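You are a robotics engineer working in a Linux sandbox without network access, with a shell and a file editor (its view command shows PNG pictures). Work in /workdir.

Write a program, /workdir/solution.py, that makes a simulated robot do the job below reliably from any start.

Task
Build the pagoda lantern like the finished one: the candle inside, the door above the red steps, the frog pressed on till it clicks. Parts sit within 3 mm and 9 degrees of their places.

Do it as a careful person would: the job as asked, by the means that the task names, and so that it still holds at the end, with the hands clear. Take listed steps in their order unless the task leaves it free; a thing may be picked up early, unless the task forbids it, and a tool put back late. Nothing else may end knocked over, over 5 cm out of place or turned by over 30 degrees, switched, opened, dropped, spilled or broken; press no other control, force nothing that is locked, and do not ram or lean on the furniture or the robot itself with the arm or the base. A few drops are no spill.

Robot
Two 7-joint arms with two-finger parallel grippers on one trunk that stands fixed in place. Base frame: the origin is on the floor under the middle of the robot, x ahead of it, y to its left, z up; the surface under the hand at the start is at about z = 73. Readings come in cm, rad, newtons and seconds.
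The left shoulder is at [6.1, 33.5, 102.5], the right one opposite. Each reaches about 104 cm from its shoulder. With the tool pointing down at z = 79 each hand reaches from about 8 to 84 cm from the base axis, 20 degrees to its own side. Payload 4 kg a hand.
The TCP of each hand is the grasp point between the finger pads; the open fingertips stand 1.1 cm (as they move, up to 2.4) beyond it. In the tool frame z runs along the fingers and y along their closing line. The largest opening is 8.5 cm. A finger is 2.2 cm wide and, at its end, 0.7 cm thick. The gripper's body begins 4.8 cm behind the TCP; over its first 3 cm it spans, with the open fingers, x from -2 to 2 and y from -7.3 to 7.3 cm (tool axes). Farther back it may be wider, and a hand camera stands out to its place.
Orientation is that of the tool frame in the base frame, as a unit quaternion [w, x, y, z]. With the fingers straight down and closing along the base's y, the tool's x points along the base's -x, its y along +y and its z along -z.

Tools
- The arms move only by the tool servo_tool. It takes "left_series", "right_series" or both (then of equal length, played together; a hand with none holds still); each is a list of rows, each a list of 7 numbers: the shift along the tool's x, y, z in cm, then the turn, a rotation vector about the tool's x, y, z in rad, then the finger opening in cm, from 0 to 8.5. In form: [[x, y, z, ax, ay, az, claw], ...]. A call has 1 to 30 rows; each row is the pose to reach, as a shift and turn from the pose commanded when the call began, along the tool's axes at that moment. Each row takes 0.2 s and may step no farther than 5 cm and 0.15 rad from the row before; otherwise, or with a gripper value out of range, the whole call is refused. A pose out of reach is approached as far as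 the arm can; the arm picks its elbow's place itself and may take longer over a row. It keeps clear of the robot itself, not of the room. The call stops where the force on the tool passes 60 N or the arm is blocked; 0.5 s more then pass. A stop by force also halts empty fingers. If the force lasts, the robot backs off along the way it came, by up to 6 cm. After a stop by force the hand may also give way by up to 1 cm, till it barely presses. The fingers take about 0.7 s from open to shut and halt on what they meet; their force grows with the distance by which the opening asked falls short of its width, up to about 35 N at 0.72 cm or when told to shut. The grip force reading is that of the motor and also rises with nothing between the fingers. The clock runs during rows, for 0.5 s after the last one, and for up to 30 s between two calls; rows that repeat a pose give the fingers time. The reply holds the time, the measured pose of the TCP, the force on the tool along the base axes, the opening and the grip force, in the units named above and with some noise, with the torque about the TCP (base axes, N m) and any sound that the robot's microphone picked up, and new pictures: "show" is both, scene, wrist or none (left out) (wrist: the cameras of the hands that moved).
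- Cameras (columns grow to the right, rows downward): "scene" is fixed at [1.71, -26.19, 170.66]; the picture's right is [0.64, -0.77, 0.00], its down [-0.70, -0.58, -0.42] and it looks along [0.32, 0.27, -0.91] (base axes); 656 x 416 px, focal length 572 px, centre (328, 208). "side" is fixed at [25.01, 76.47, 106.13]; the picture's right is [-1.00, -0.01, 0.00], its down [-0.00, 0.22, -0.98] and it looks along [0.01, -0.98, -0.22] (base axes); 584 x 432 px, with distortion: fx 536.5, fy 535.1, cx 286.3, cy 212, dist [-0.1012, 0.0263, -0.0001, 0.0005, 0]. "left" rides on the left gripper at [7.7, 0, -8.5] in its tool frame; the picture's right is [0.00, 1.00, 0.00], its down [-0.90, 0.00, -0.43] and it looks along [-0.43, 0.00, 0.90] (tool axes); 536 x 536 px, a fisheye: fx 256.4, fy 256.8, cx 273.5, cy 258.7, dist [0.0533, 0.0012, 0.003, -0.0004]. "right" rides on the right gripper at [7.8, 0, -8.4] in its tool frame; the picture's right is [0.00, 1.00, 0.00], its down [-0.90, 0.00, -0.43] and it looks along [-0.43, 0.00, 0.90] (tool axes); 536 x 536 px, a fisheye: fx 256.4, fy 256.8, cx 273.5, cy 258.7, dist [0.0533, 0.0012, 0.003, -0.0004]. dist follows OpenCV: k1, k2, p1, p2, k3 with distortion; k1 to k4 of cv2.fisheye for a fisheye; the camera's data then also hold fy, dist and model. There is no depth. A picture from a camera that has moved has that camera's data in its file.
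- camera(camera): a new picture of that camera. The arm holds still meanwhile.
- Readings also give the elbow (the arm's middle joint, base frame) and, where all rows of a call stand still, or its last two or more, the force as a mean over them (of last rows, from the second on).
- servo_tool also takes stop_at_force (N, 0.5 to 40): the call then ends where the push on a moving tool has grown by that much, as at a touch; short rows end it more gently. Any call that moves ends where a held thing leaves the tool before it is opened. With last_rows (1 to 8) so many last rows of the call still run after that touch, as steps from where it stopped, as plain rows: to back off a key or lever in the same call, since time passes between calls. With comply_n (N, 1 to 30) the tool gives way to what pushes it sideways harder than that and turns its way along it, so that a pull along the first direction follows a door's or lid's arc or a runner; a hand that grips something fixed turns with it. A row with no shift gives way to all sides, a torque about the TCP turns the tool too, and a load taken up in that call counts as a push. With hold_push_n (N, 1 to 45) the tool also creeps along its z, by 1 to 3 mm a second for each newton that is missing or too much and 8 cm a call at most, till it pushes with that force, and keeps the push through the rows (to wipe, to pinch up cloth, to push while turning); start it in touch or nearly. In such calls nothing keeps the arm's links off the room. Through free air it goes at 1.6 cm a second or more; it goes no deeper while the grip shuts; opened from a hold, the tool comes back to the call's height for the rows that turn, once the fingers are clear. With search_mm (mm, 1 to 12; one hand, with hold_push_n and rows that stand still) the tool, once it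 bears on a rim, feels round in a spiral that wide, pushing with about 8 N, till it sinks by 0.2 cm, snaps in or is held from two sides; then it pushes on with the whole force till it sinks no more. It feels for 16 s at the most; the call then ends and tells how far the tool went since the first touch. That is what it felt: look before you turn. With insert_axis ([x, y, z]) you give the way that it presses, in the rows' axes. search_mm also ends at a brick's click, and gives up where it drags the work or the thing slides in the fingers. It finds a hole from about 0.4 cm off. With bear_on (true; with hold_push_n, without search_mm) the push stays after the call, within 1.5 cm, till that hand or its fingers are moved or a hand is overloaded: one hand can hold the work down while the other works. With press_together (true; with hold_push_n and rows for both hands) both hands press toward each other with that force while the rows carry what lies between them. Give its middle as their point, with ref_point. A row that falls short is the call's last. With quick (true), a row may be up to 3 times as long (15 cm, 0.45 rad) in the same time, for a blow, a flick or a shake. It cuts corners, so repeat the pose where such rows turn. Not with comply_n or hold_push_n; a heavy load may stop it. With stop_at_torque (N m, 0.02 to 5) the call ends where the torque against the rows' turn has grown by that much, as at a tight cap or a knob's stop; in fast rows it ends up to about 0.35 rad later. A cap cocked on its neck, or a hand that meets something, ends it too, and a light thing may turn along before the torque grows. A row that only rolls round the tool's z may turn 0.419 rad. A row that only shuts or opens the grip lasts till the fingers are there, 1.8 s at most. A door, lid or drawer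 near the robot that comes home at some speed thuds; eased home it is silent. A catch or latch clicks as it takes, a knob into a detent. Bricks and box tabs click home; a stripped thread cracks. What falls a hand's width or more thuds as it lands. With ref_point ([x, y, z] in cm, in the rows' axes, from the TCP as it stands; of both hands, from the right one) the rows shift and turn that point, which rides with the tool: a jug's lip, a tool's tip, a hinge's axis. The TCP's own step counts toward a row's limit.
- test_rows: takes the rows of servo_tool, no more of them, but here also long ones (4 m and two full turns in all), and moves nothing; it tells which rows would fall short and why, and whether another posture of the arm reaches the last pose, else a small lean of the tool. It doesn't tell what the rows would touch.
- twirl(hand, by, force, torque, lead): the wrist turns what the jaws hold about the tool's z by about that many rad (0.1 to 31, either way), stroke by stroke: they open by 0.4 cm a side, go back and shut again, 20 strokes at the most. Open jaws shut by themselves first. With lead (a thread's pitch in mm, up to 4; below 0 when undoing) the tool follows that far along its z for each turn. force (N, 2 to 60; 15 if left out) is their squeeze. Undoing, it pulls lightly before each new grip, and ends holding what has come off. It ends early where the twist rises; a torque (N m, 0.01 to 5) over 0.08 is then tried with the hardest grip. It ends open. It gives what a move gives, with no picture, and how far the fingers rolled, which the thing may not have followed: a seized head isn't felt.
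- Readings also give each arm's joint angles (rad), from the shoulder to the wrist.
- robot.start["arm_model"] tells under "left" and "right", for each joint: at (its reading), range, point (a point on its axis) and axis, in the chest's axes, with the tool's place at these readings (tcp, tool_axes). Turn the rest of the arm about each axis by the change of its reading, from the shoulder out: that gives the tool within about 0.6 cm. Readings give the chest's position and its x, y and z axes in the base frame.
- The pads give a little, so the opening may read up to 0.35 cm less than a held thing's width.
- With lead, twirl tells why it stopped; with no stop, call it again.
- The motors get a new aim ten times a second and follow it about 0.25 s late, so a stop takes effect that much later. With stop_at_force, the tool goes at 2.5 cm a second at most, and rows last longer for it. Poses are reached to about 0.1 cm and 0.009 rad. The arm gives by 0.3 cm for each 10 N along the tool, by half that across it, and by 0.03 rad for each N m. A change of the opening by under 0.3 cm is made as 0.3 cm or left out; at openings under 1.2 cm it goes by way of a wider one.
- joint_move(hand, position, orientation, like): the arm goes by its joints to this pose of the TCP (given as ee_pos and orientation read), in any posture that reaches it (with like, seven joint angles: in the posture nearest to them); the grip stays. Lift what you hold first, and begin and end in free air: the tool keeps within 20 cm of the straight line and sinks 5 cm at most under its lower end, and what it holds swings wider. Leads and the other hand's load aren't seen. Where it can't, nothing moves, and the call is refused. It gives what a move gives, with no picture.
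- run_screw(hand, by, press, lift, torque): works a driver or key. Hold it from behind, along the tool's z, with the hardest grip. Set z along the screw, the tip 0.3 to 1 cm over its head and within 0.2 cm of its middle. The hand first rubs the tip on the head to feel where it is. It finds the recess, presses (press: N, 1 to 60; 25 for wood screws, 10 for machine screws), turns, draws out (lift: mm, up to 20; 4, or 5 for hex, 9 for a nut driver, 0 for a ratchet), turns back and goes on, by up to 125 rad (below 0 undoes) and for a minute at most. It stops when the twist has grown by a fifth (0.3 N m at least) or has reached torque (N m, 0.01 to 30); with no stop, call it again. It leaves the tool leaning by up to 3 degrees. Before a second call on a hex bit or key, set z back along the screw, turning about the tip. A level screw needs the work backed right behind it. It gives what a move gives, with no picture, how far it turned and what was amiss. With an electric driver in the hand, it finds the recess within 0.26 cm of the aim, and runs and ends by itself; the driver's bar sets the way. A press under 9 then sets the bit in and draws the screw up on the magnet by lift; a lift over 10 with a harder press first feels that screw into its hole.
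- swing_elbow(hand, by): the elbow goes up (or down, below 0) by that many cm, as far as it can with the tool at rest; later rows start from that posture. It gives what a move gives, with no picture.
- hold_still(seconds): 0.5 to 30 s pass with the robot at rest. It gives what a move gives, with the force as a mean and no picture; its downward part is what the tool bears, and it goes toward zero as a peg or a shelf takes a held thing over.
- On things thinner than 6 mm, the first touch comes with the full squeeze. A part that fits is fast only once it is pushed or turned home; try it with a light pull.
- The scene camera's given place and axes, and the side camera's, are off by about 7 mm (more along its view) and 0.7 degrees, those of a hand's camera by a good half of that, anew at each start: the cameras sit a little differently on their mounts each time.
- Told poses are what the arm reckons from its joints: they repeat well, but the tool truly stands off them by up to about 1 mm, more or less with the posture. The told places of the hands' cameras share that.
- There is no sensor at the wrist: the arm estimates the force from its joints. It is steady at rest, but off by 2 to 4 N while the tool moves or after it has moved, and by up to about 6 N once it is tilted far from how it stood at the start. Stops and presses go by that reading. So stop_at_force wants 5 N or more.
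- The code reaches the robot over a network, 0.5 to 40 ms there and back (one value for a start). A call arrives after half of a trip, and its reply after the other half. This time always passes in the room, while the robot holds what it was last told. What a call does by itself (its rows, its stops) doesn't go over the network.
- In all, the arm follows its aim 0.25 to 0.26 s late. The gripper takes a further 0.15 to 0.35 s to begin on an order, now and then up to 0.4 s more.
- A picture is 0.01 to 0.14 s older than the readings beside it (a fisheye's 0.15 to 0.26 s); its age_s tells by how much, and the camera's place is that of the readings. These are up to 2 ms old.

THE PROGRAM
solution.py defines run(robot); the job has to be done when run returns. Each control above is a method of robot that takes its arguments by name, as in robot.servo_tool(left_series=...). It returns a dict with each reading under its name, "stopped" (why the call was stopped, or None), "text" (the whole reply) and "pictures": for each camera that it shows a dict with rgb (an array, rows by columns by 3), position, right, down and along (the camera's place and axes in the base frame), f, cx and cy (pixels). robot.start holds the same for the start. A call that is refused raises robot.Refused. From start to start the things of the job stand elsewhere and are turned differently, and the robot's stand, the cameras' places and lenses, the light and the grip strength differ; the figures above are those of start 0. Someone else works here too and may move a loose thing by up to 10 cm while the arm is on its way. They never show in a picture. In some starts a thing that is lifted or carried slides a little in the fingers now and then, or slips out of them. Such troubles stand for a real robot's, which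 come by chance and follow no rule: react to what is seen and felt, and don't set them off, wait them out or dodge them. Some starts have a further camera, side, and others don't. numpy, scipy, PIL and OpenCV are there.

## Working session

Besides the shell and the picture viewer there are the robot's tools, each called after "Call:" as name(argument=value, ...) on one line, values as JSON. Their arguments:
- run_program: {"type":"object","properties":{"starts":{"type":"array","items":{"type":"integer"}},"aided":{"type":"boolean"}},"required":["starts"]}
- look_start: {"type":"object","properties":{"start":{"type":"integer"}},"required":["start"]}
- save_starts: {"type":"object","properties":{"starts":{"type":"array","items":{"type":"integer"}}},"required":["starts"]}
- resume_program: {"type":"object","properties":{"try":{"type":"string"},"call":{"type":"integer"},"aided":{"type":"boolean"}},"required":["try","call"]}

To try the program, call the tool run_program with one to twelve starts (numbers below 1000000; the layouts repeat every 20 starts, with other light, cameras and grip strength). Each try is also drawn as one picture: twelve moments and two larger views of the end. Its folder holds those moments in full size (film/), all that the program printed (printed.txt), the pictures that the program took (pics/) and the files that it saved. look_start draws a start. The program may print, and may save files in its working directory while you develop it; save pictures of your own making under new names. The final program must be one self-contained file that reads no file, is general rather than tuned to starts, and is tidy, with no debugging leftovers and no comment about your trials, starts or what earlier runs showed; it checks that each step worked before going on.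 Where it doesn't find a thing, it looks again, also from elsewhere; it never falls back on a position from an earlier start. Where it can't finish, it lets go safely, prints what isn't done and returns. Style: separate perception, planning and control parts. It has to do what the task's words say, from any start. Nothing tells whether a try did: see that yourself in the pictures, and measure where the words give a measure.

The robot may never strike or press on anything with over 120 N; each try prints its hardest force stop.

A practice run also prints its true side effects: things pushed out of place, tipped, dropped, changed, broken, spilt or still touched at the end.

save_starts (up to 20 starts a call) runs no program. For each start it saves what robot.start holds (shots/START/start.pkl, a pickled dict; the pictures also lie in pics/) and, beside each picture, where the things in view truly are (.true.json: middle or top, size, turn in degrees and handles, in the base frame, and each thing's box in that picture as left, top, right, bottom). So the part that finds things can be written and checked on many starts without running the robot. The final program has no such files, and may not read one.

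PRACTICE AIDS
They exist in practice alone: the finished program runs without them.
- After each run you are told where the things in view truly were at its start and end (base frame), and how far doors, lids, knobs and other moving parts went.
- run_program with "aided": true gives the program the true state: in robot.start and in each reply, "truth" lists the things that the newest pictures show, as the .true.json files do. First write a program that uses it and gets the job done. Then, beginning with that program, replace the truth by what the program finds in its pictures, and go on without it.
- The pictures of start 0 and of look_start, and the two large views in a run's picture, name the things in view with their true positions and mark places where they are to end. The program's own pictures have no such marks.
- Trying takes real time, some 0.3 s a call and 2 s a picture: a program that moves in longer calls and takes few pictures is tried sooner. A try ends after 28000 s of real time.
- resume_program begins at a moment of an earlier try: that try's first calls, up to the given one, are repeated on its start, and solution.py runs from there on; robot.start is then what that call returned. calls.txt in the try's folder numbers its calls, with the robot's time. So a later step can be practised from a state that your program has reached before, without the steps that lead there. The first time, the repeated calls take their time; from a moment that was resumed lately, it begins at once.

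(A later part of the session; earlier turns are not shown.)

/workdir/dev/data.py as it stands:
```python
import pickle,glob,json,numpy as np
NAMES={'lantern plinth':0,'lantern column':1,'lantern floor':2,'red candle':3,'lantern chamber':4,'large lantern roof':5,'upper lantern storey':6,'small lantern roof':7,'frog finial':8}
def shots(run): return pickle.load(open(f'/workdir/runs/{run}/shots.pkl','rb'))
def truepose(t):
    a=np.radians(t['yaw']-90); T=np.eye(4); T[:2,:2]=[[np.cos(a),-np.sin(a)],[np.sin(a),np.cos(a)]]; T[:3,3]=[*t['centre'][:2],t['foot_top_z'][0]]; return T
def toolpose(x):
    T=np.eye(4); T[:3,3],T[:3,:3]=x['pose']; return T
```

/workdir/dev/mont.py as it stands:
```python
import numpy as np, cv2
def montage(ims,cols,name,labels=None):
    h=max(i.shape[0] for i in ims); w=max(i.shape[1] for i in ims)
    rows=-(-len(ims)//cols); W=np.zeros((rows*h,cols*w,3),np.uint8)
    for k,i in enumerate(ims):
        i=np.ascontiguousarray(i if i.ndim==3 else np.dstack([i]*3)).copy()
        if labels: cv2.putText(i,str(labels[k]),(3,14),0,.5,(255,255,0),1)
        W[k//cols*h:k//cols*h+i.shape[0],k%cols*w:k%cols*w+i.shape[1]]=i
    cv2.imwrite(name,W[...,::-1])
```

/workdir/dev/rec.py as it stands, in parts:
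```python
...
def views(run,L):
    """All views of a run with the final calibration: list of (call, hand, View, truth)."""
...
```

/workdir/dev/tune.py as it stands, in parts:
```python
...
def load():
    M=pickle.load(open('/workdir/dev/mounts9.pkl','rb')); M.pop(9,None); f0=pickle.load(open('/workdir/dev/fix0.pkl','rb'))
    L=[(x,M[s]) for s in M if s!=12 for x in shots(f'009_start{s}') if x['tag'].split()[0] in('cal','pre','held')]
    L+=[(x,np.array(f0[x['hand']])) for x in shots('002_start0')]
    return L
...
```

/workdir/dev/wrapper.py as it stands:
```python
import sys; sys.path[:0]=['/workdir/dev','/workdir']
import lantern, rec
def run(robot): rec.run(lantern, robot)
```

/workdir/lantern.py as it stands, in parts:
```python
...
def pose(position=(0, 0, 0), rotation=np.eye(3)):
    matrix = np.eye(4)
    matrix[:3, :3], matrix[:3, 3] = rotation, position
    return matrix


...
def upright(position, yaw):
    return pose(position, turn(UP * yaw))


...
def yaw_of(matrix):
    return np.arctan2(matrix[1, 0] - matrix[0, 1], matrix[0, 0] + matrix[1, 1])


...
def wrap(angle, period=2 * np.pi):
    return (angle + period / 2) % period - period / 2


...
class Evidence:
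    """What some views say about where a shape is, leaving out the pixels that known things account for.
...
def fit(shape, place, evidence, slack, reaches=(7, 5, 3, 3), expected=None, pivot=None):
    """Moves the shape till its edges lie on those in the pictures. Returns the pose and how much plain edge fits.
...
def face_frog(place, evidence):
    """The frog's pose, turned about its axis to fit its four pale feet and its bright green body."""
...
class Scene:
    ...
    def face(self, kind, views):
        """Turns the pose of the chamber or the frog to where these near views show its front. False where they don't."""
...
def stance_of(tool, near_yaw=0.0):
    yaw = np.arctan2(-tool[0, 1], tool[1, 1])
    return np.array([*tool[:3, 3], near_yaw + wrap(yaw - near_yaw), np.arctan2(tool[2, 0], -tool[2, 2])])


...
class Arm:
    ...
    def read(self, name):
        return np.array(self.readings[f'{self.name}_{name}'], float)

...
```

Call:
run_program(starts=[67,68,69,70])

```text
start 67: the program ran to its end; ended at 370 s after 252 calls; force stops 0; side effects: none; picture: runs/016_start67/film.png
truly, at the start (base frame, cm): lantern plinth middle [56.1, -4.2, 74.8], turned -41.0 degrees; lantern column middle [67.9, -11.5, 75.7], turned 78.0 degrees; lantern floor middle [41.4, 11.8, 74.5], turned 117.0 degrees; red candle middle [39.7, -12.3, 74.2], turned -51.0 degrees; lantern chamber middle [37.6, -4.2, 76.2], turned -35.0 degrees; large lantern roof middle [53.8, 14.0, 75.3], turned -96.0 degrees; upper lantern storey middle [63.3, 22.6, 75.0], turned 30.0 degrees; small lantern roof middle [48.1, -28.0, 75.1], turned -93.0 degrees; frog finial middle [36.6, -21.8, 74.6], turned 61.0 degrees; finished pagoda lantern middle [67.7,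 12.0, 86.9], turned -90.0 degrees; bamboo tray middle [50.0, 39.5, 73.9], turned -90.0 degrees
truly, at the end (base frame, cm): lantern plinth middle [56.1, -4.2, 74.9], turned -41.0 degrees; lantern column middle [56.2, -4.1, 78.3], turned 49.0 degrees; lantern floor middle [56.2, -4.2, 81.5], turned 139.0 degrees; red candle middle [56.2, -4.1, 83.5], turned -62.0 degrees; lantern chamber middle [56.2, -4.2, 85.5], turned -41.0 degrees; large lantern roof middle [56.2, -4.1, 90.0], turned -131.0 degrees; upper lantern storey middle [56.2, -4.1, 93.3], turned 49.0 degrees; small lantern roof middle [56.2, -4.1, 96.3], turned -131.0 degrees; frog finial middle [56.2, -4.1, 99.1], turned -43.0 degrees; bamboo tray middle [50.0, 39.5, 73.9], turned -90.0 degrees
The column is in place.
The floor is in place.
The candle is in place.
The chamber is in place.
The large roof is in place.
The storey is in place.
Setback: stopped in row 5 (right hand): the held thing left the tool; the commanded pose is now the measured one
The small roof is in place.
The frog is in place.
The lantern is finished.

start 68: the program ran to its end; ended at 355 s after 239 calls; force stops 0; side effects: none; picture: runs/016_start68/film.png
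truly, at the start (base frame, cm): lantern plinth middle [64.5, 3.0, 74.8], turned -14.0 degrees; lantern column middle [44.0, 1.1, 75.7], turned 177.0 degrees; lantern floor middle [50.5, 9.3, 74.5], turned -78.0 degrees; red candle middle [55.2, -9.6, 74.2], turned 74.0 degrees; lantern chamber middle [48.3, -10.5, 76.2], turned 69.0 degrees; large lantern roof middle [59.3, 24.9, 75.3], turned -99.0 degrees; upper lantern storey middle [39.6, 25.6, 75.0], turned 32.0 degrees; small lantern roof middle [54.3, -21.8, 75.1], turned -73.0 degrees; frog finial middle [44.2, 16.6, 74.6], turned -105.0 degrees; finished pagoda lantern middle [72.7, 17.0, 86.9], turned -90.0 degrees; bamboo tray middle [55.0, 44.5, 73.9], turned -90.0 degrees
truly, at the end (base frame, cm): lantern plinth middle [64.5, 3.0, 74.9], turned -14.0 degrees; lantern column middle [64.5, 3.1, 78.3], turned 166.0 degrees; lantern floor middle [64.6, 3.1, 81.5], turned -104.0 degrees; red candle middle [64.5, 3.1, 83.5], turned 60.0 degrees; lantern chamber middle [64.6, 3.1, 85.5], turned -13.0 degrees; large lantern roof middle [64.5, 3.1, 90.0], turned -103.0 degrees; upper lantern storey middle [64.5, 3.1, 93.3], turned -13.0 degrees; small lantern roof middle [64.5, 3.0, 96.3], turned -104.0 degrees; frog finial middle [64.5, 3.0, 99.1], turned -14.0 degrees; bamboo tray middle [55.0, 44.5, 73.9], turned -90.0 degrees
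The column is in place.
The floor is in place.
The candle is in place.
The chamber is in place.
The large roof is in place.
The storey is in place.
The small roof is in place.
The frog is in place.
The lantern is finished.

start 69: the program ran to its end; ended at 382 s after 241 calls; force stops 0; side effects: none; picture: runs/016_start69/film.png
truly, at the start (base frame, cm): lantern plinth middle [59.6, -16.8, 74.8], turned 104.0 degrees; lantern column middle [69.7, -30.5, 75.7], turned 119.0 degrees; lantern floor middle [42.6, -4.7, 74.5], turned -94.0 degrees; red candle middle [34.4, -2.3, 74.2], turned -156.0 degrees; lantern chamber middle [40.2, -34.9, 76.2], turned -166.0 degrees; large lantern roof middle [52.1, 7.2, 75.3], turned -97.0 degrees; upper lantern storey middle [36.5, 18.1, 75.0], turned 152.0 degrees; small lantern roof middle [49.8, -32.4, 75.1], turned -109.0 degrees; frog finial middle [38.8, -14.9, 74.6], turned -140.0 degrees; finished pagoda lantern middle [67.7, 7.0, 86.9], turned -90.0 degrees; bamboo tray middle [50.0, 34.5, 73.9], turned -90.0 degrees
truly, at the end (base frame, cm): lantern plinth middle [59.6, -16.8, 74.9], turned 104.0 degrees; lantern column middle [59.6, -16.8, 78.3], turned 104.0 degrees; lantern floor middle [59.5, -16.7, 81.5], turned -76.0 degrees; red candle middle [59.5, -16.7, 83.5], turned -141.0 degrees; lantern chamber middle [59.6, -16.8, 85.5], turned 104.0 degrees; large lantern roof middle [59.6, -16.8, 90.0], turned -76.0 degrees; upper lantern storey middle [59.7, -16.7, 93.3], turned -166.0 degrees; small lantern roof middle [59.6, -16.8, 96.3], turned -76.0 degrees; frog finial middle [59.6, -16.8, 99.1], turned 111.0 degrees; bamboo tray middle [50.0, 34.5, 73.9], turned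 -90.0 degrees
The column is in place.
The floor is in place.
The candle is in place.
The chamber is in place.
The large roof is in place.
The storey is in place.
The small roof is in place.
The frog is in place.
The frog is in place.
The lantern is finished.

start 70: the program ran to its end; ended at 328 s after 222 calls; force stops 0; side effects: none; picture: runs/016_start70/film.png
truly, at the start (base frame, cm): lantern plinth middle [62.9, -7.7, 74.8], turned -30.0 degrees; lantern column middle [49.8, 6.3, 75.7], turned -114.0 degrees; lantern floor middle [48.5, 16.5, 74.5], turned -163.0 degrees; red candle middle [40.0, -8.9, 74.2], turned -31.0 degrees; lantern chamber middle [56.3, -23.0, 76.2], turned 178.0 degrees; large lantern roof middle [60.1, 11.7, 75.3], turned -86.0 degrees; upper lantern storey middle [47.5, -7.9, 75.0], turned -104.0 degrees; small lantern roof middle [56.9, -32.5, 75.1], turned -110.0 degrees; frog finial middle [46.1, -23.3, 74.6], turned 65.0 degrees; finished pagoda lantern middle [72.7, 7.0, 86.9], turned -90.0 degrees; bamboo tray middle [55.0, 34.5, 73.9], turned -90.0 degrees
truly, at the end (base frame, cm): lantern plinth middle [62.9, -7.7, 74.9], turned -30.0 degrees; lantern column middle [62.9, -7.6, 78.3], turned -120.0 degrees; lantern floor middle [62.9, -7.5, 81.5], turned 150.0 degrees; red candle middle [62.9, -7.6, 83.5], turned -32.0 degrees; lantern chamber middle [62.9, -7.6, 85.5], turned -30.0 degrees; large lantern roof middle [62.9, -7.6, 90.0], turned -120.0 degrees; upper lantern storey middle [62.9, -7.6, 93.3], turned -120.0 degrees; small lantern roof middle [62.9, -7.6, 96.3], turned -119.0 degrees; frog finial middle [62.9, -7.6, 99.1], turned -29.0 degrees
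The column is in place.
The floor is in place.
The candle is in place.
The chamber is in place.
The large roof is in place.
The storey is in place.
The small roof is in place.
The frog is in place.
The lantern is finished.
```

```bash
cd /workdir; cp lantern.py dev/lantern_v16.py; cp dev/wrapper.py solution.py; ls runs/016_start69; tail -45 runs/016_start69/calls.txt | cut -c1-200
```

```text
calls.txt
film
film.png
pics
printed.txt
solution.py
197 321.8 s camera
198 323.0 s servo_tool
199 323.0 s camera
200 325.9 s servo_tool
201 326.8 s servo_tool
202 328.8 s servo_tool
203 328.8 s camera
204 333.1 s servo_tool
205 335.0 s servo_tool
206 335.0 s camera
207 336.3 s servo_tool
208 337.8 s servo_tool
209 337.9 s camera
210 339.2 s servo_tool
211 341.3 s servo_tool
212 342.5 s servo_tool
213 343.9 s servo_tool
214 345.2 s servo_tool
215 346.5 s servo_tool
216 347.8 s servo_tool
217 349.1 s servo_tool
218 350.4 s servo_tool
219 351.6 s servo_tool
220 353.1 s servo_tool
221 354.4 s servo_tool
222 354.4 s camera
223 358.0 s servo_tool
224 358.1 s camera
225 360.2 s servo_tool
226 361.5 s servo_tool
227 362.5 s servo_tool
228 363.4 s servo_tool
229 365.4 s servo_tool
230 366.7 s servo_tool
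231 368.0 s servo_tool
232 369.3 s servo_tool
233 370.6 s servo_tool
234 371.9 s servo_tool
235 373.2 s servo_tool
236 374.4 s servo_tool
237 375.5 s servo_tool
238 377.2 s servo_tool
239 377.2 s camera
240 378.4 s servo_tool
241 382.2 s servo_tool
```

Call:
run_program(starts=[69], aided=true)

```text
start 69: the program ran to its end; ended at 362 s after 227 calls; force stops 0; side effects: none; picture: runs/017_start69/film.png
truly, at the start (base frame, cm): lantern plinth middle [59.6, -16.8, 74.8], turned 104.0 degrees; lantern column middle [69.7, -30.5, 75.7], turned 119.0 degrees; lantern floor middle [42.6, -4.7, 74.5], turned -94.0 degrees; red candle middle [34.4, -2.3, 74.2], turned -156.0 degrees; lantern chamber middle [40.2, -34.9, 76.2], turned -166.0 degrees; large lantern roof middle [52.1, 7.2, 75.3], turned -97.0 degrees; upper lantern storey middle [36.5, 18.1, 75.0], turned 152.0 degrees; small lantern roof middle [49.8, -32.4, 75.1], turned -109.0 degrees; frog finial middle [38.8, -14.9, 74.6], turned -140.0 degrees; finished pagoda lantern middle [67.7, 7.0, 86.9], turned -90.0 degrees; bamboo tray middle [50.0, 34.5, 73.9], turned -90.0 degrees
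truly, at the end (base frame, cm): lantern plinth middle [59.7, -16.8, 74.9], turned 104.0 degrees; lantern column middle [59.7, -16.8, 78.3], turned 104.0 degrees; lantern floor middle [59.7, -16.8, 81.5], turned -76.0 degrees; red candle middle [59.6, -16.8, 83.5], turned -142.0 degrees; lantern chamber middle [59.7, -16.7, 85.5], turned 104.0 degrees; large lantern roof middle [59.6, -16.7, 90.0], turned -76.0 degrees; upper lantern storey middle [59.7, -16.6, 93.3], turned -166.0 degrees; small lantern roof middle [59.6, -16.7, 96.3], turned -76.0 degrees; frog finial middle [59.6, -16.7, 99.1], turned 104.0 degrees; bamboo tray middle [50.0, 34.5, 73.9], turned -90.0 degrees
227 The lantern is finished.
calls 227 cpu 29 real 413
```

```bash
cd /workdir; tail -32 runs/017_start69/log.txt | cut -c1-150; ls runs/016_start69/pics | tail -16; for r in runs/015_*; do echo $r; grep -A30 'plan frog' $r/log.txt | grep -E 'push|plan frog' | cut -c1-100| tail -8; done
```

```text
182   slid True [ 0.01 -0.02  0.02] [-0.1 -0.   0. ]
182   tower True [ 59.68 -16.64] 14.3 err [-0.02  0.16  0.  ] 0 tilt 0
185   push 5 True gap 0.06 [-0.5 -0.1  0.8] 
186   push 6 True gap 0.06 [-1.6 -0.6  0.8] 
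189   tower True [ 59.7  -16.61] 14.3 err [0.   0.19 0.  ] 0 tilt 0
189   top True err [0.1  0.09 0.  ] 0 tilt 0
189 The small roof is in place.
194   refine frog True err [0.03 0.11 0.  ] -130 tilt 0
194   face frog True err [0.03 0.11 0.  ] 4 tilt 0
199   refine frog True err [0.02 0.07 0.  ] 4 tilt 0
199   face frog True err [0.02 0.07 0.  ] 2 tilt 0
199 plan frog ('right', '', array([-48.,  -0.]), array([-117.,    0.]), 5.16, 0) 
201   refine frog True err [0.05 0.02 0.  ] 2 tilt 0
201   face frog True err [0.05 0.02 0.  ] 0 tilt 0
206   hold moved [ 0.08 -0.05 -0.  ] [-0. -0. -0.] bias [0. 0. 0.]
209   slid True [-0.05 -0.01 -0.12] [-0.1 -0.7 -0.3]
209   tower True [ 59.62 -16.66] 14.3 err [-0.08  0.14  0.  ] 0 tilt 0
212   slid True [-0.03 -0.01 -0.12] [-0.1 -0.9 -0.1]
212   tower True [ 59.61 -16.67] 14.1 err [-0.09  0.13  0.  ] 0 tilt 0
214   push 5 True gap -0.01 [-0.4 -0.5 -0.2] 
215   push 6 True gap -0.01 [-1.6 -1.   1.3] 
216   push None False gap -0.04 [-1.  -1.5  5.1] 
217   push None False gap -0.05 [-1.3 -1.7  7.8] 
218   push None False gap -0.06 [-1.9 -1.2 10.5] 
219   push None False gap -0.07 [-1.  -1.2 14.7] 
220   push None False gap -0.08 [-1.5 -1.6 17.1] 
221   heard snap
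221   push None False gap -0.22 [-2.  -1.5 18.4] snap
225   tower True [ 59.7  -16.58] 14.2 err [-0.    0.22  0.  ] 0 tilt 0
225   top True err [0.1  0.12 0.  ] 0 tilt 0
225 The frog is in place.
227 The lantern is finished.
230_right.json
230_right.png
232_right.json
232_right.png
236_right.json
236_right.png
239_right.json
239_right.png
243_right.json
243_right.png
257_right.json
257_right.png
259_right.json
259_right.png
275_right.json
275_right.png
runs/015_start42
194 plan frog ('right', '', array([ 7., -8.]), array([48.,  0.]), 5.16, 0) 
210   push 5 True gap 0.01 [-0.3 -0.6  1.2] 
211   push 6 True gap 0.02 [-1.6 -0.1  1.7] 
212   push None False gap 0.00 [-0.5  0.3  3.9] 
213   push None False gap -0.01 [ 0.1 -1.1  9.4] 
214   push None False gap -0.01 [-1.5 -0.2 12.1] 
215   push None False gap -0.04 [-1.4 -0.4 15.4] 
216   push None False gap -0.12 [-2.5 -0.8 16.4] snap
runs/015_start43
175 plan frog ('right', '', array([-265.,    0.]), array([120.,  -0.]), 5.16, 0) 
194   push 5 True gap 0.19 [0.9 0.4 0.9] 
195   push 6 True gap 0.19 [ 2.4 -0.4  0.2] 
196   push None False gap 0.17 [2.1 0.9 2.9] 
197   push None False gap 0.15 [1.2 0.2 8.3] 
198   push None False gap 0.05 [ 2.5 -0.8 12.1] snap
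runs/015_start48
226   push 6 True gap 0.07 [-1.2  0.9  2.1] 
227   push None False gap 0.06 [-2.1  1.1  4. ] 
228   push None False gap 0.05 [-1.4  1.4  7.1] 
229   push None False gap 0.05 [-1.3  1.   9.5] 
230   push None False gap 0.04 [-2.   1.4 12.2] 
231   push None False gap 0.03 [-1.9  1.2 14.6] 
232   push None False gap 0.02 [-2.3  0.7 16.5] 
233   push None False gap -0.08 [-2.5  0.9 19.1] snap
runs/015_start49
217 plan frog ('right', '', array([-50.,  -0.]), array([-117.,    0.]), 5.16, 0) 
233   push 5 True gap 0.05 [ 0.7 -1.4  1. ] 
234   push 6 True gap 0.05 [ 0.2 -1.   0. ] 
235   push None False gap 0.04 [-0.1 -1.1  3.9] 
236   push None False gap 0.03 [-0.3 -1.8  8.3] 
237   push None False gap 0.01 [ 0.  -1.2 10.8] 
238   push None False gap 0.01 [-0.7 -0.7 13.9] 
239   push None False gap -0.14 [-1.1 -1.3 16.8] snap
runs/015_start56
356   push 5 True gap 0.10 [ 1.4 -1.8  1.2] 
357   push 6 True gap 0.08 [ 0.4 -1.5  1.5] 
358   push None False gap 0.07 [ 0.2 -1.6  4.5] 
359   push None False gap 0.06 [ 0.  -1.5  7.2] 
360   push None False gap 0.05 [-0.2 -1.3  9.2] 
361   push None False gap 0.04 [-0.8 -2.5 12.2] 
362   push None False gap 0.02 [-0.5 -3.3 14.7] 
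363   push None False gap -0.06 [-1.3 -3.6 17.4] snap
runs/015_start64
182 plan frog ('right', '', array([-47.,  -0.]), array([-131.,    0.]), 5.16, 0) 
199   push 5 True gap -0.17 [ 1.1 -0.2 -0.2] 
200   push 6 True gap -0.16 [ 0.6 -1.1  0.1] 
201   push None False gap -0.17 [ 0.5 -1.1  2.2] 
202   push None False gap -0.18 [ 0.2 -1.9  8. ] 
203   push None False gap -0.19 [-0.1 -1.9 10.8] 
204   push None False gap -0.18 [-0.8 -1.9 13.4] 
205   push None False gap -0.41 [-1.  -1.4 15.8] snap
```

```bash
cd /workdir/dev; cat > t69.py <<'E'
import cv2,numpy as np,json
from mont import montage
ims=[];lab=[]
for n in (232,236,239,243,257,259,275):
    im=cv2.imread(f'/workdir/runs/016_start69/pics/{n}_right.png')[...,::-1]
    j=json.load(open(f'/workdir/runs/016_start69/pics/{n}_right.json'))
    c=im[150:350,170:370] if n in(232,257,259,275) else im[200:400,170:370]
    ims.append(cv2.resize(np.clip(c*1.3,0,255).astype(np.uint8),None,fx=1.6,fy=1.6,interpolation=cv2.INTER_CUBIC)); lab.append(n); print(n,j['position'],np.degrees(np.arctan2(j['right'][1],j['right'][0])).round(1))
montage(ims,4,'/workdir/pics/m.png',lab)
E
python t69.py
```

```text
232 [33.94, -8.93, 89.05] 40.4
236 [33.89, -8.95, 84.11] 40.4
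239 [67.19, -14.72, 112.53] -75.6
243 [67.16, -15.36, 109.96] -80.3
257 [67.09, -15.43, 115.04] -80.8
259 [61.61, -24.01, 117.3] -165.5
275 [61.57, -24.08, 117.38] -165.5
```

View /workdir/pics/m.png

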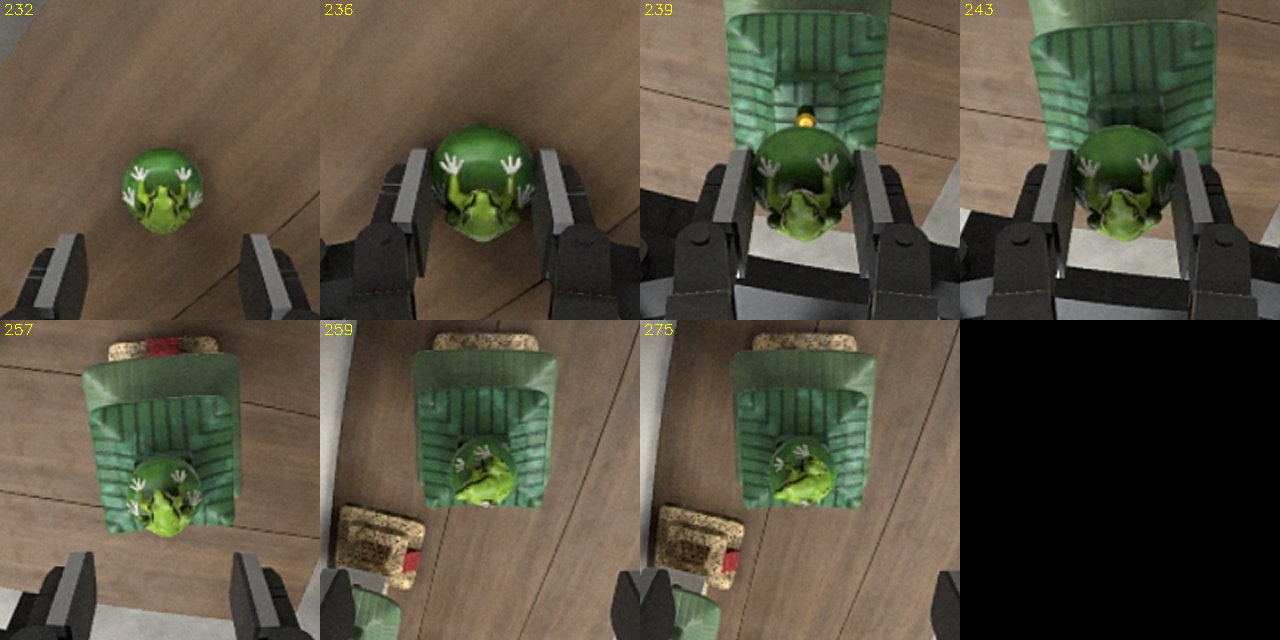

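```bash
cd /workdir; python - <<'E'
import glob,re,pickle,sys
for f in sorted(glob.glob('runs/01*/log.txt')):
    s=open(f).read(); i=s.rfind('plan frog')
    if i<0: continue
    s=s[i:]; sl=re.findall(r'slid True (.*)',s); pu=re.findall(r'push .*gap (\S+) \[.* +(\S+) *\] *(\w*)',s); top=re.findall(r'top (.*)',s); face=re.findall(r'face frog.*\] (\S+)',s)
    print(f[5:16],face[-1:],sl[-1:],len(pu),pu[:1],pu[-1:],top[-1:])
E
```

```text
010_start40 [] ['[-0.06  0.02  0.01] [-0.1  0.  -4.6] err [-0.12 -0.01 -0.  ] -4 tilt 0'] 7 [('0.12', '1.7', '')] [('0.12', '2.6', '')] []
010_start47 [] ['[-0.04  0.07  0.06] [ 0.  -0.  -1.1] err [0.02 0.05 0.05] 0 tilt 0'] 5 [('0.15', '0.6', '')] [('0.01', '19.8', 'snap')] []
011_start43 [] ['0.56 [ 0.05 -0.02 -0.07] [-0.  -0.5  0.5] err [-0.02  0.1  -0.1 ] 0 tilt 0'] 4 [('0.03', '0.3', '')] [('-0.11', '14.9', 'snap')] ['True 0.76 [-0.05 -0.02 -0.05] [-0.  0.  0.] err [-0.09  0.08  0.  ] 1 tilt 0']
011_start46 [] ['0.97 [ 0.01 -0.01 -0.03] [-0.5 -0.3 -0.1] err [0.05 0.13 0.06] 0 tilt 1'] 6 [('0.04', '0.6', '')] [('-0.17', '19.3', 'snap')] ['True 0.77 [-0.06  0.02 -0.04] [ 0.   0.1 -0. ] err [0.05 0.05 0.  ] 2 tilt 0']
011_start49 [] ['0.84 [0.04 0.08 0.14] [-0.5  0.3  0.1] err [0.02 0.1  0.12] 1 tilt 0'] 10 [('0.24', '1.4', '')] [('-0.23', '22.5', 'snap')] ['True 0.77 [ 0.04 -0.02  0.  ] [-0.  0.  0.] err [-0.12  0.02 -0.1 ] -4 tilt 0']
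011_start50 [] ['0.70 [ 0.03  0.   -0.01] [ 0.5 -0.3  0.7] err [-0.02  0.08  0.06] 0 tilt 1'] 7 [('0.11', '0.9', '')] [('-0.19', '17.7', 'snap')] ['True 0.82 [ 0.01  0.02 -0.05] [ 0.  -0.1  0. ] err [ 0.04 -0.01  0.  ] -4 tilt 0']
012_start51 ['3'] ['0.75 [-0.01  0.01 -0.15] [2.1 0.1 0. ] err [ 0.   -0.06 -0.14] 3 tilt 2'] 6 [('0.01', '2.4', '')] [('-0.21', '16.9', 'snap')] ['True 0.69 [ 0.04  0.02 -0.01] [-0.  -0.1  0. ] err [-0.   -0.04  0.  ] 3 tilt 0']
012_start52 ['1'] ['0.98 [0.03 0.01 0.02] [ 0.  -0.  -0.1] err [-0.15  0.01  0.09] 0 tilt 1'] 13 [('0.12', '0.1', '')] [('103.14', '16.1', 'snap')] ['True 0.78 [ 0.01  0.02 -0.07] [-0. -0. -0.] err [-0.14  0.12  0.  ] 1 tilt 0']
012_start53 ['2'] ['0.93 [-0.01  0.03  0.01] [ 0.2  0.  -0.2] err [-0.02 -0.03  0.03] 2 tilt 0'] 6 [('0.10', '3.6', '')] [('-0.05', '19.1', 'snap')] ['True 0.79 [ 0.03 -0.01 -0.03] [-0.  -0.1  0. ] err [ 0.04 -0.02  0.  ] 1 tilt 0']
012_start54 ['1'] ['0.94 [-0.01 -0.   -0.03] [ 0.4  0.  -0. ] err [ 0.11 -0.02 -0.05] 1 tilt 1'] 6 [('0.03', '-0.6', '')] [('-0.08', '15.4', 'snap')] ['True 0.78 [ 0.02  0.01 -0.  ] [-0.  -0.1 -0. ] err [ 0.15 -0.09  0.  ] 2 tilt 0']
012_start55 ['0'] ['0.78 [-0.07 -0.04 -0.11] [-0.1 -0.6 -4.3] err [-0.12 -0.12 -0.13] 2 tilt 1'] 6 [('-0.04', '1.3', '')] [('-0.21', '18.3', 'snap')] ['True 0.66 [-0.02  0.02  0.03] [ 0.1 -0.  -0. ] err [-0.11  0.02  0.  ] 2 tilt 0']
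012_start56 ['1'] ['0.76 [-0.01 -0.34  0.32] [-0.1 -0.   1. ] err [-0.14 -0.05  0.04] 2 tilt 2'] 7 [('0.16', '0.6', '')] [('-0.01', '16.1', 'snap')] ['True 0.80 [-0.01  0.01 -0.01] [0.1 0.1 0. ] err [-0.01 -0.04  0.  ] 2 tilt 0']
012_start57 ['0'] ['0.57 [ 0.06  0.   -0.14] [-0.1  0.6  0.9] err [ 0.11 -0.09 -0.09] 1 tilt 1'] 6 [('-0.05', '0.7', '')] [('-0.15', '16.8', 'snap')] ['True 0.75 [-0.03 -0.04 -0.07] [-0.  0. -0.] err [ 0.13 -0.08  0.  ] 1 tilt 0']
012_start58 ['-1'] ['0.61 [-0.12 -0.05  0.14] [0.1 0.5 1.8] err [-0.01  0.04  0.2 ] 1 tilt 1'] 6 [('0.25', '1.1', '')] [('0.09', '14.8', 'snap')] ['True 0.79 [ 0.03  0.   -0.04] [ 0.  -0.1  0. ] err [-0.07 -0.04  0.  ] 0 tilt 0']
012_start59 ['0'] ['0.94 [-0.01 -0.05  0.46] [ 0.1  0.  -0. ] err [-0.16  0.1   0.09] 0 tilt 1'] 6 [('0.17', '1.4', '')] [('0.04', '15.6', 'snap')] ['True 0.79 [-0.01 -0.   -0.03] [-0. -0. -0.] err [-0.06  0.    0.  ] 0 tilt 0']
012_start60 ['-1'] ['0.96 [-0.01  0.03  0.02] [ 0.3 -0.  -0. ] err [-0.01  0.06  0.04] -1 tilt 1'] 5 [('0.11', '4.6', '')] [('-0.02', '17.3', 'snap')] ['True 0.79 [ 0.02 -0.02 -0.02] [-0.  -0.1  0. ] err [0.01 0.06 0.  ] -1 tilt 0']
012_start61 ['1'] ['0.89 [-0.   -0.03  0.01] [-0.3  0.  -0.3] err [-0.22 -0.03  0.04] 1 tilt 0'] 7 [('0.11', '1.7', '')] [('-0.07', '17.5', 'snap')] ['True 0.81 [-0.01  0.05 -0.01] [ 0.1  0.1 -0. ] err [-0.1  -0.07  0.  ] 0 tilt 0']
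012_start62 ['1'] ['0.86 [-0.09 -0.   -0.12] [ 0.1 -1.  -0.1] err [-0.13 -0.06 -0.11] 1 tilt 1'] 6 [('-0.01', '0.4', '')] [('-0.15', '15.5', 'snap')] ['True 0.67 [-0.   -0.01  0.01] [-0.   0.1 -0. ] err [-0.23 -0.09  0.  ] 1 tilt 0']
014_start63 ['0'] ['0.52 [-0.   -0.02 -0.  ] [-0.  -0.4  0.9] err [0.13 0.14 0.03] 1 tilt 1'] 5 [('0.15', '1.8', '')] [('-0.00', '17.', 'snap')] ['True 0.78 [-0.01 -0.03 -0.04] [-0.1  0.1 -0. ] err [0.05 0.01 0.  ] 1 tilt 0']
014_start64 ['1'] ['0.71 [-0.01 -0.18 -0.36] [ 1.1  0.  -1.1] err [-0.26 -0.07 -0.36] -1 tilt 1'] 6 [('-0.27', '1.5', '')] [('-0.48', '15.6', 'snap')] ['True 0.70 [-0.01  0.07 -0.04] [ 0.  -0.1 -0. ] err [-0.19 -0.14  0.  ] -1 tilt 0']
014_start66 ['0'] ['0.97 [-0.   -0.   -0.01] [-0.2 -0.  -0. ] err [-0.04  0.16 -0.03] 0 tilt 1'] 5 [('0.11', '1.9', '')] [('-0.03', '15.8', 'snap')] ['True 0.78 [ 0.01  0.01 -0.01] [ 0.  -0.1  0. ] err [0.02 0.12 0.  ] 0 tilt 0']
015_start42 ['2'] ['[-0.05  0.01 -0.07] [ 0.1 -0.6 -1.2]'] 7 [('0.01', '1.2', '')] [('-0.12', '16.4', 'snap')] ['True err [0.03 0.03 0.  ] 1 tilt 0']
015_start43 ['-2'] ['[ 0.   -0.04  0.07] [ 0.  -1.4  0.1]'] 5 [('0.19', '0.9', '')] [('0.05', '12.1', 'snap')] ['True err [-0.02  0.05  0.  ] -1 tilt 0']
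015_start48 ['1'] ['[-0.03 -0.01 -0.05] [-0.1  1.  -6.8]'] 9 [('0.08', '2.5', '')] [('-0.08', '19.1', 'snap')] ['True err [0.01 0.07 0.  ] 2 tilt 0']
015_start49 ['0'] ['[-0.01 -0.01 -0.05] [-0.1 -0.2  0.1]'] 7 [('0.05', '1.', '')] [('-0.14', '16.8', 'snap')] ['True err [-0.17  0.07  0.  ] 0 tilt 0']
015_start56 ['0'] ['[ 0.02 -0.18  0.15] [-0.9 -0.1 -1. ]'] 8 [('0.10', '1.2', '')] [('-0.06', '17.4', 'snap')] ['True err [ 0.04 -0.04  0.  ] 0 tilt 0']
015_start64 ['0'] ['[-0.01 -0.12 -0.21] [ 0.   0.  -1.2]'] 7 [('-0.17', '-0.2', '')] [('-0.41', '15.8', 'snap')] ['True err [-0.17 -0.    0.  ] -2 tilt 0']
017_start69 ['0'] ['[-0.03 -0.01 -0.12] [-0.1 -0.9 -0.1]'] 8 [('-0.01', '-0.2', '')] [('-0.22', '18.4', 'snap')] ['True err [0.1  0.12 0.  ] 0 tilt 0']
```

```bash
cd /workdir; cat > solution.py <<'E'
def run(robot):
    r=robot.start
    print(r['right_torque'], r['right_ft_force'], r['right_grip_width'])
    r=robot.servo_tool(right_series=[[0,0,-0.5*k/3,0,0,0,2.56] for k in (1,2,3)])
    print(r['right_torque'], r['right_ft_force'], r['right_grip_width'])
    for k in range(5):
        r=robot.servo_tool(right_series=[[0,0,0,0,0,.02,2.56],[0,0,0,0,0,.04,2.56]],stop_at_torque=0.3)
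        print(r['stopped'],r['right_torque'], r['right_ft_force'], r.get('heard'))
        if r['stopped']: break
    robot.servo_tool(right_series=[[0,0,0,0,0,0,5]])
    robot.servo_tool(right_series=[[0,0,-3,0,0,0,5],[0,0,-6,0,0,0,5]])
    robot.camera(camera='right')
E
```

```text
(no output)
```

Call:
resume_program(try="017_start69", call=222, aided=true)

```text
start 69: the program ran to its end; ended at 362 s after 9 calls; force stops 0; side effects: none; picture: runs/018_start69/film.png
truly, at the start (base frame, cm): lantern plinth middle [59.6, -16.8, 74.8], turned 104.0 degrees; lantern column middle [69.7, -30.5, 75.7], turned 119.0 degrees; lantern floor middle [42.6, -4.7, 74.5], turned -94.0 degrees; red candle middle [34.4, -2.3, 74.2], turned -156.0 degrees; lantern chamber middle [40.2, -34.9, 76.2], turned -166.0 degrees; large lantern roof middle [52.1, 7.2, 75.3], turned -97.0 degrees; upper lantern storey middle [36.5, 18.1, 75.0], turned 152.0 degrees; small lantern roof middle [49.8, -32.4, 75.1], turned -109.0 degrees; frog finial middle [38.8, -14.9, 74.6], turned -140.0 degrees; finished pagoda lantern middle [67.7, 7.0, 86.9], turned -90.0 degrees; bamboo tray middle [50.0, 34.5, 73.9], turned -90.0 degrees
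truly, at the end (base frame, cm): lantern plinth middle [59.7, -16.8, 74.9], turned 104.0 degrees; lantern column middle [59.7, -16.8, 78.3], turned 104.0 degrees; lantern floor middle [59.7, -16.8, 81.5], turned -76.0 degrees; red candle middle [59.6, -16.8, 83.5], turned -142.0 degrees; lantern chamber middle [59.7, -16.7, 85.5], turned 104.0 degrees; large lantern roof middle [59.6, -16.7, 90.0], turned -76.0 degrees; upper lantern storey middle [59.6, -16.7, 93.3], turned -171.0 degrees; small lantern roof middle [59.6, -16.7, 96.3], turned -85.0 degrees; frog finial middle [59.6, -16.7, 99.1], turned 94.0 degrees; finished pagoda lantern middle [67.7, 7.0, 86.9], turned -90.0 degrees; bamboo tray middle [50.0, 34.5, 73.9], turned -90.0 degrees
[-0.11, 0.1, -0.11] [-0.3, -0.5, 5.2] 3.4
[-0.02, -0.12, -0.02] [-0.4, 0.2, -1.9] 3.4
None [-0.22, -0.12, -0.01] [-0.1, -0.4, -2.6] None
None [-0.12, -0.04, -0.17] [-0.6, -1.1, -3.6] None
None [-0.03, 0.08, -0.24] [0.0, -1.4, -3.9] None
None [0.06, -0.16, -0.09] [-0.7, -0.7, -2.2] None
None [-0.1, -0.14, -0.1] [-0.9, -0.1, -3.3] None
```

```bash
cd /workdir; cp dev/wrapper.py solution.py; cd dev; cat > frogtop.py <<'E'
import sys,glob,re; sys.path[:0]=['/workdir','/workdir/dev']
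import lantern as L, rec, numpy as np
from data import truepose
rows=[]
for d in sorted(glob.glob('/workdir/runs/01[12457]*/log.txt')):
    run=d.split('/')[-2]; V=rec.views(run,L); v=V[max(V)]
    if 'frog finial' not in v.truth or v.truth['frog finial']['centre'][2]<98: continue
    m=re.findall(r'tower True \[ *(\S+) +(\S+?) *\] (\S+)',open(d).read())[-1]
    tower=L.upright([float(m[0]),float(m[1]),73],np.radians(float(m[2]))); seat=tower@L.pose(L.UP*24.5)
    T=truepose(v.truth['frog finial']); ev=L.Evidence([v],None)
    P,_=L.fit(L.FROG.shape,seat,ev,np.array([.2,.2,.2,0,0,0]))
    e=[np.degrees(L.wrap(L.yaw_of(L.face_frog(Q,ev))-L.yaw_of(T))) for Q in (seat,P)]
    side=np.degrees(L.wrap(L.stance_of(v.tool)[3]-L.yaw_of(T)))
    print(run,round(side),np.round(e,1),(P-seat)[:3,3]); rows.append(e)
print(np.mean(rows,0),np.std(rows,0))
E
python frogtop.py
```

```text
011_start43 0 [-0.4  0.7] [ 0.03  0.04 -0.05]
011_start46 123 [1.9 4.2] [-0.    0.05 -0.04]
011_start49 -125 [-3.3 -2.2] [ 0.04 -0.01  0.  ]
011_start50 56 [-0.2 -0.2] [ 0.01 -0.01 -0.05]
012_start51 -88 [1.4 1.4] [-0.   -0.04 -0.01]
012_start52 91 [-2.7 -2.7] [-0.01 -0.01 -0.07]
012_start53 -89 [2.5 3.6] [ 0.01  0.03 -0.03]
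012_start54 -88 [-0.3  0.9] [ 0.01  0.02 -0.01]
012_start55 -173 [-2.4 -3.5] [-0.02  0.01  0.03]
012_start56 91 [0.7 0.7] [ 0.01  0.01 -0.03]
012_start57 1 [-1.   0.2] [ 0.05  0.01 -0.07]
012_start58 -1 [-0.9 -0.9] [-0.01 -0.03 -0.04]
012_start59 90 [-2.5 -2.5] [-0.    0.01 -0.03]
012_start60 -91 [2.4 2.4] [ 0.03  0.01 -0.01]
012_start61 90 [-2. -2.] [ 0.05 -0.   -0.01]
012_start62 -179 [3. 3.] [-0.    0.01  0.01]
014_start63 0 [-0.5 -0.5] [-0.01  0.03 -0.04]
014_start64 -90 [2.1 1. ] [ 0.07  0.01 -0.04]
014_start66 91 [-0.9 -0.9] [ 0.01 -0.01 -0.01]
015_start42 -178 [3.1 3.1] [-0.02 -0.03  0.06]
015_start43 -1 [0.1 0.1] [ 0.01 -0.01 -0.02]
015_start48 9 [-0.4 -0.4] [-0.02 -0.02 -0.01]
015_start49 180 [-2.5 -2.5] [-0.02  0.03  0.05]
015_start56 91 [0.9 0.9] [ 0.    0.01 -0.02]
015_start64 -91 [2.2 2.2] [ 0.03  0.   -0.03]
017_start69 -180 [-2.2 -3.3] [-0.02  0.01 -0.  ]
[-0.08  0.1 ] [1.91 2.14]
```

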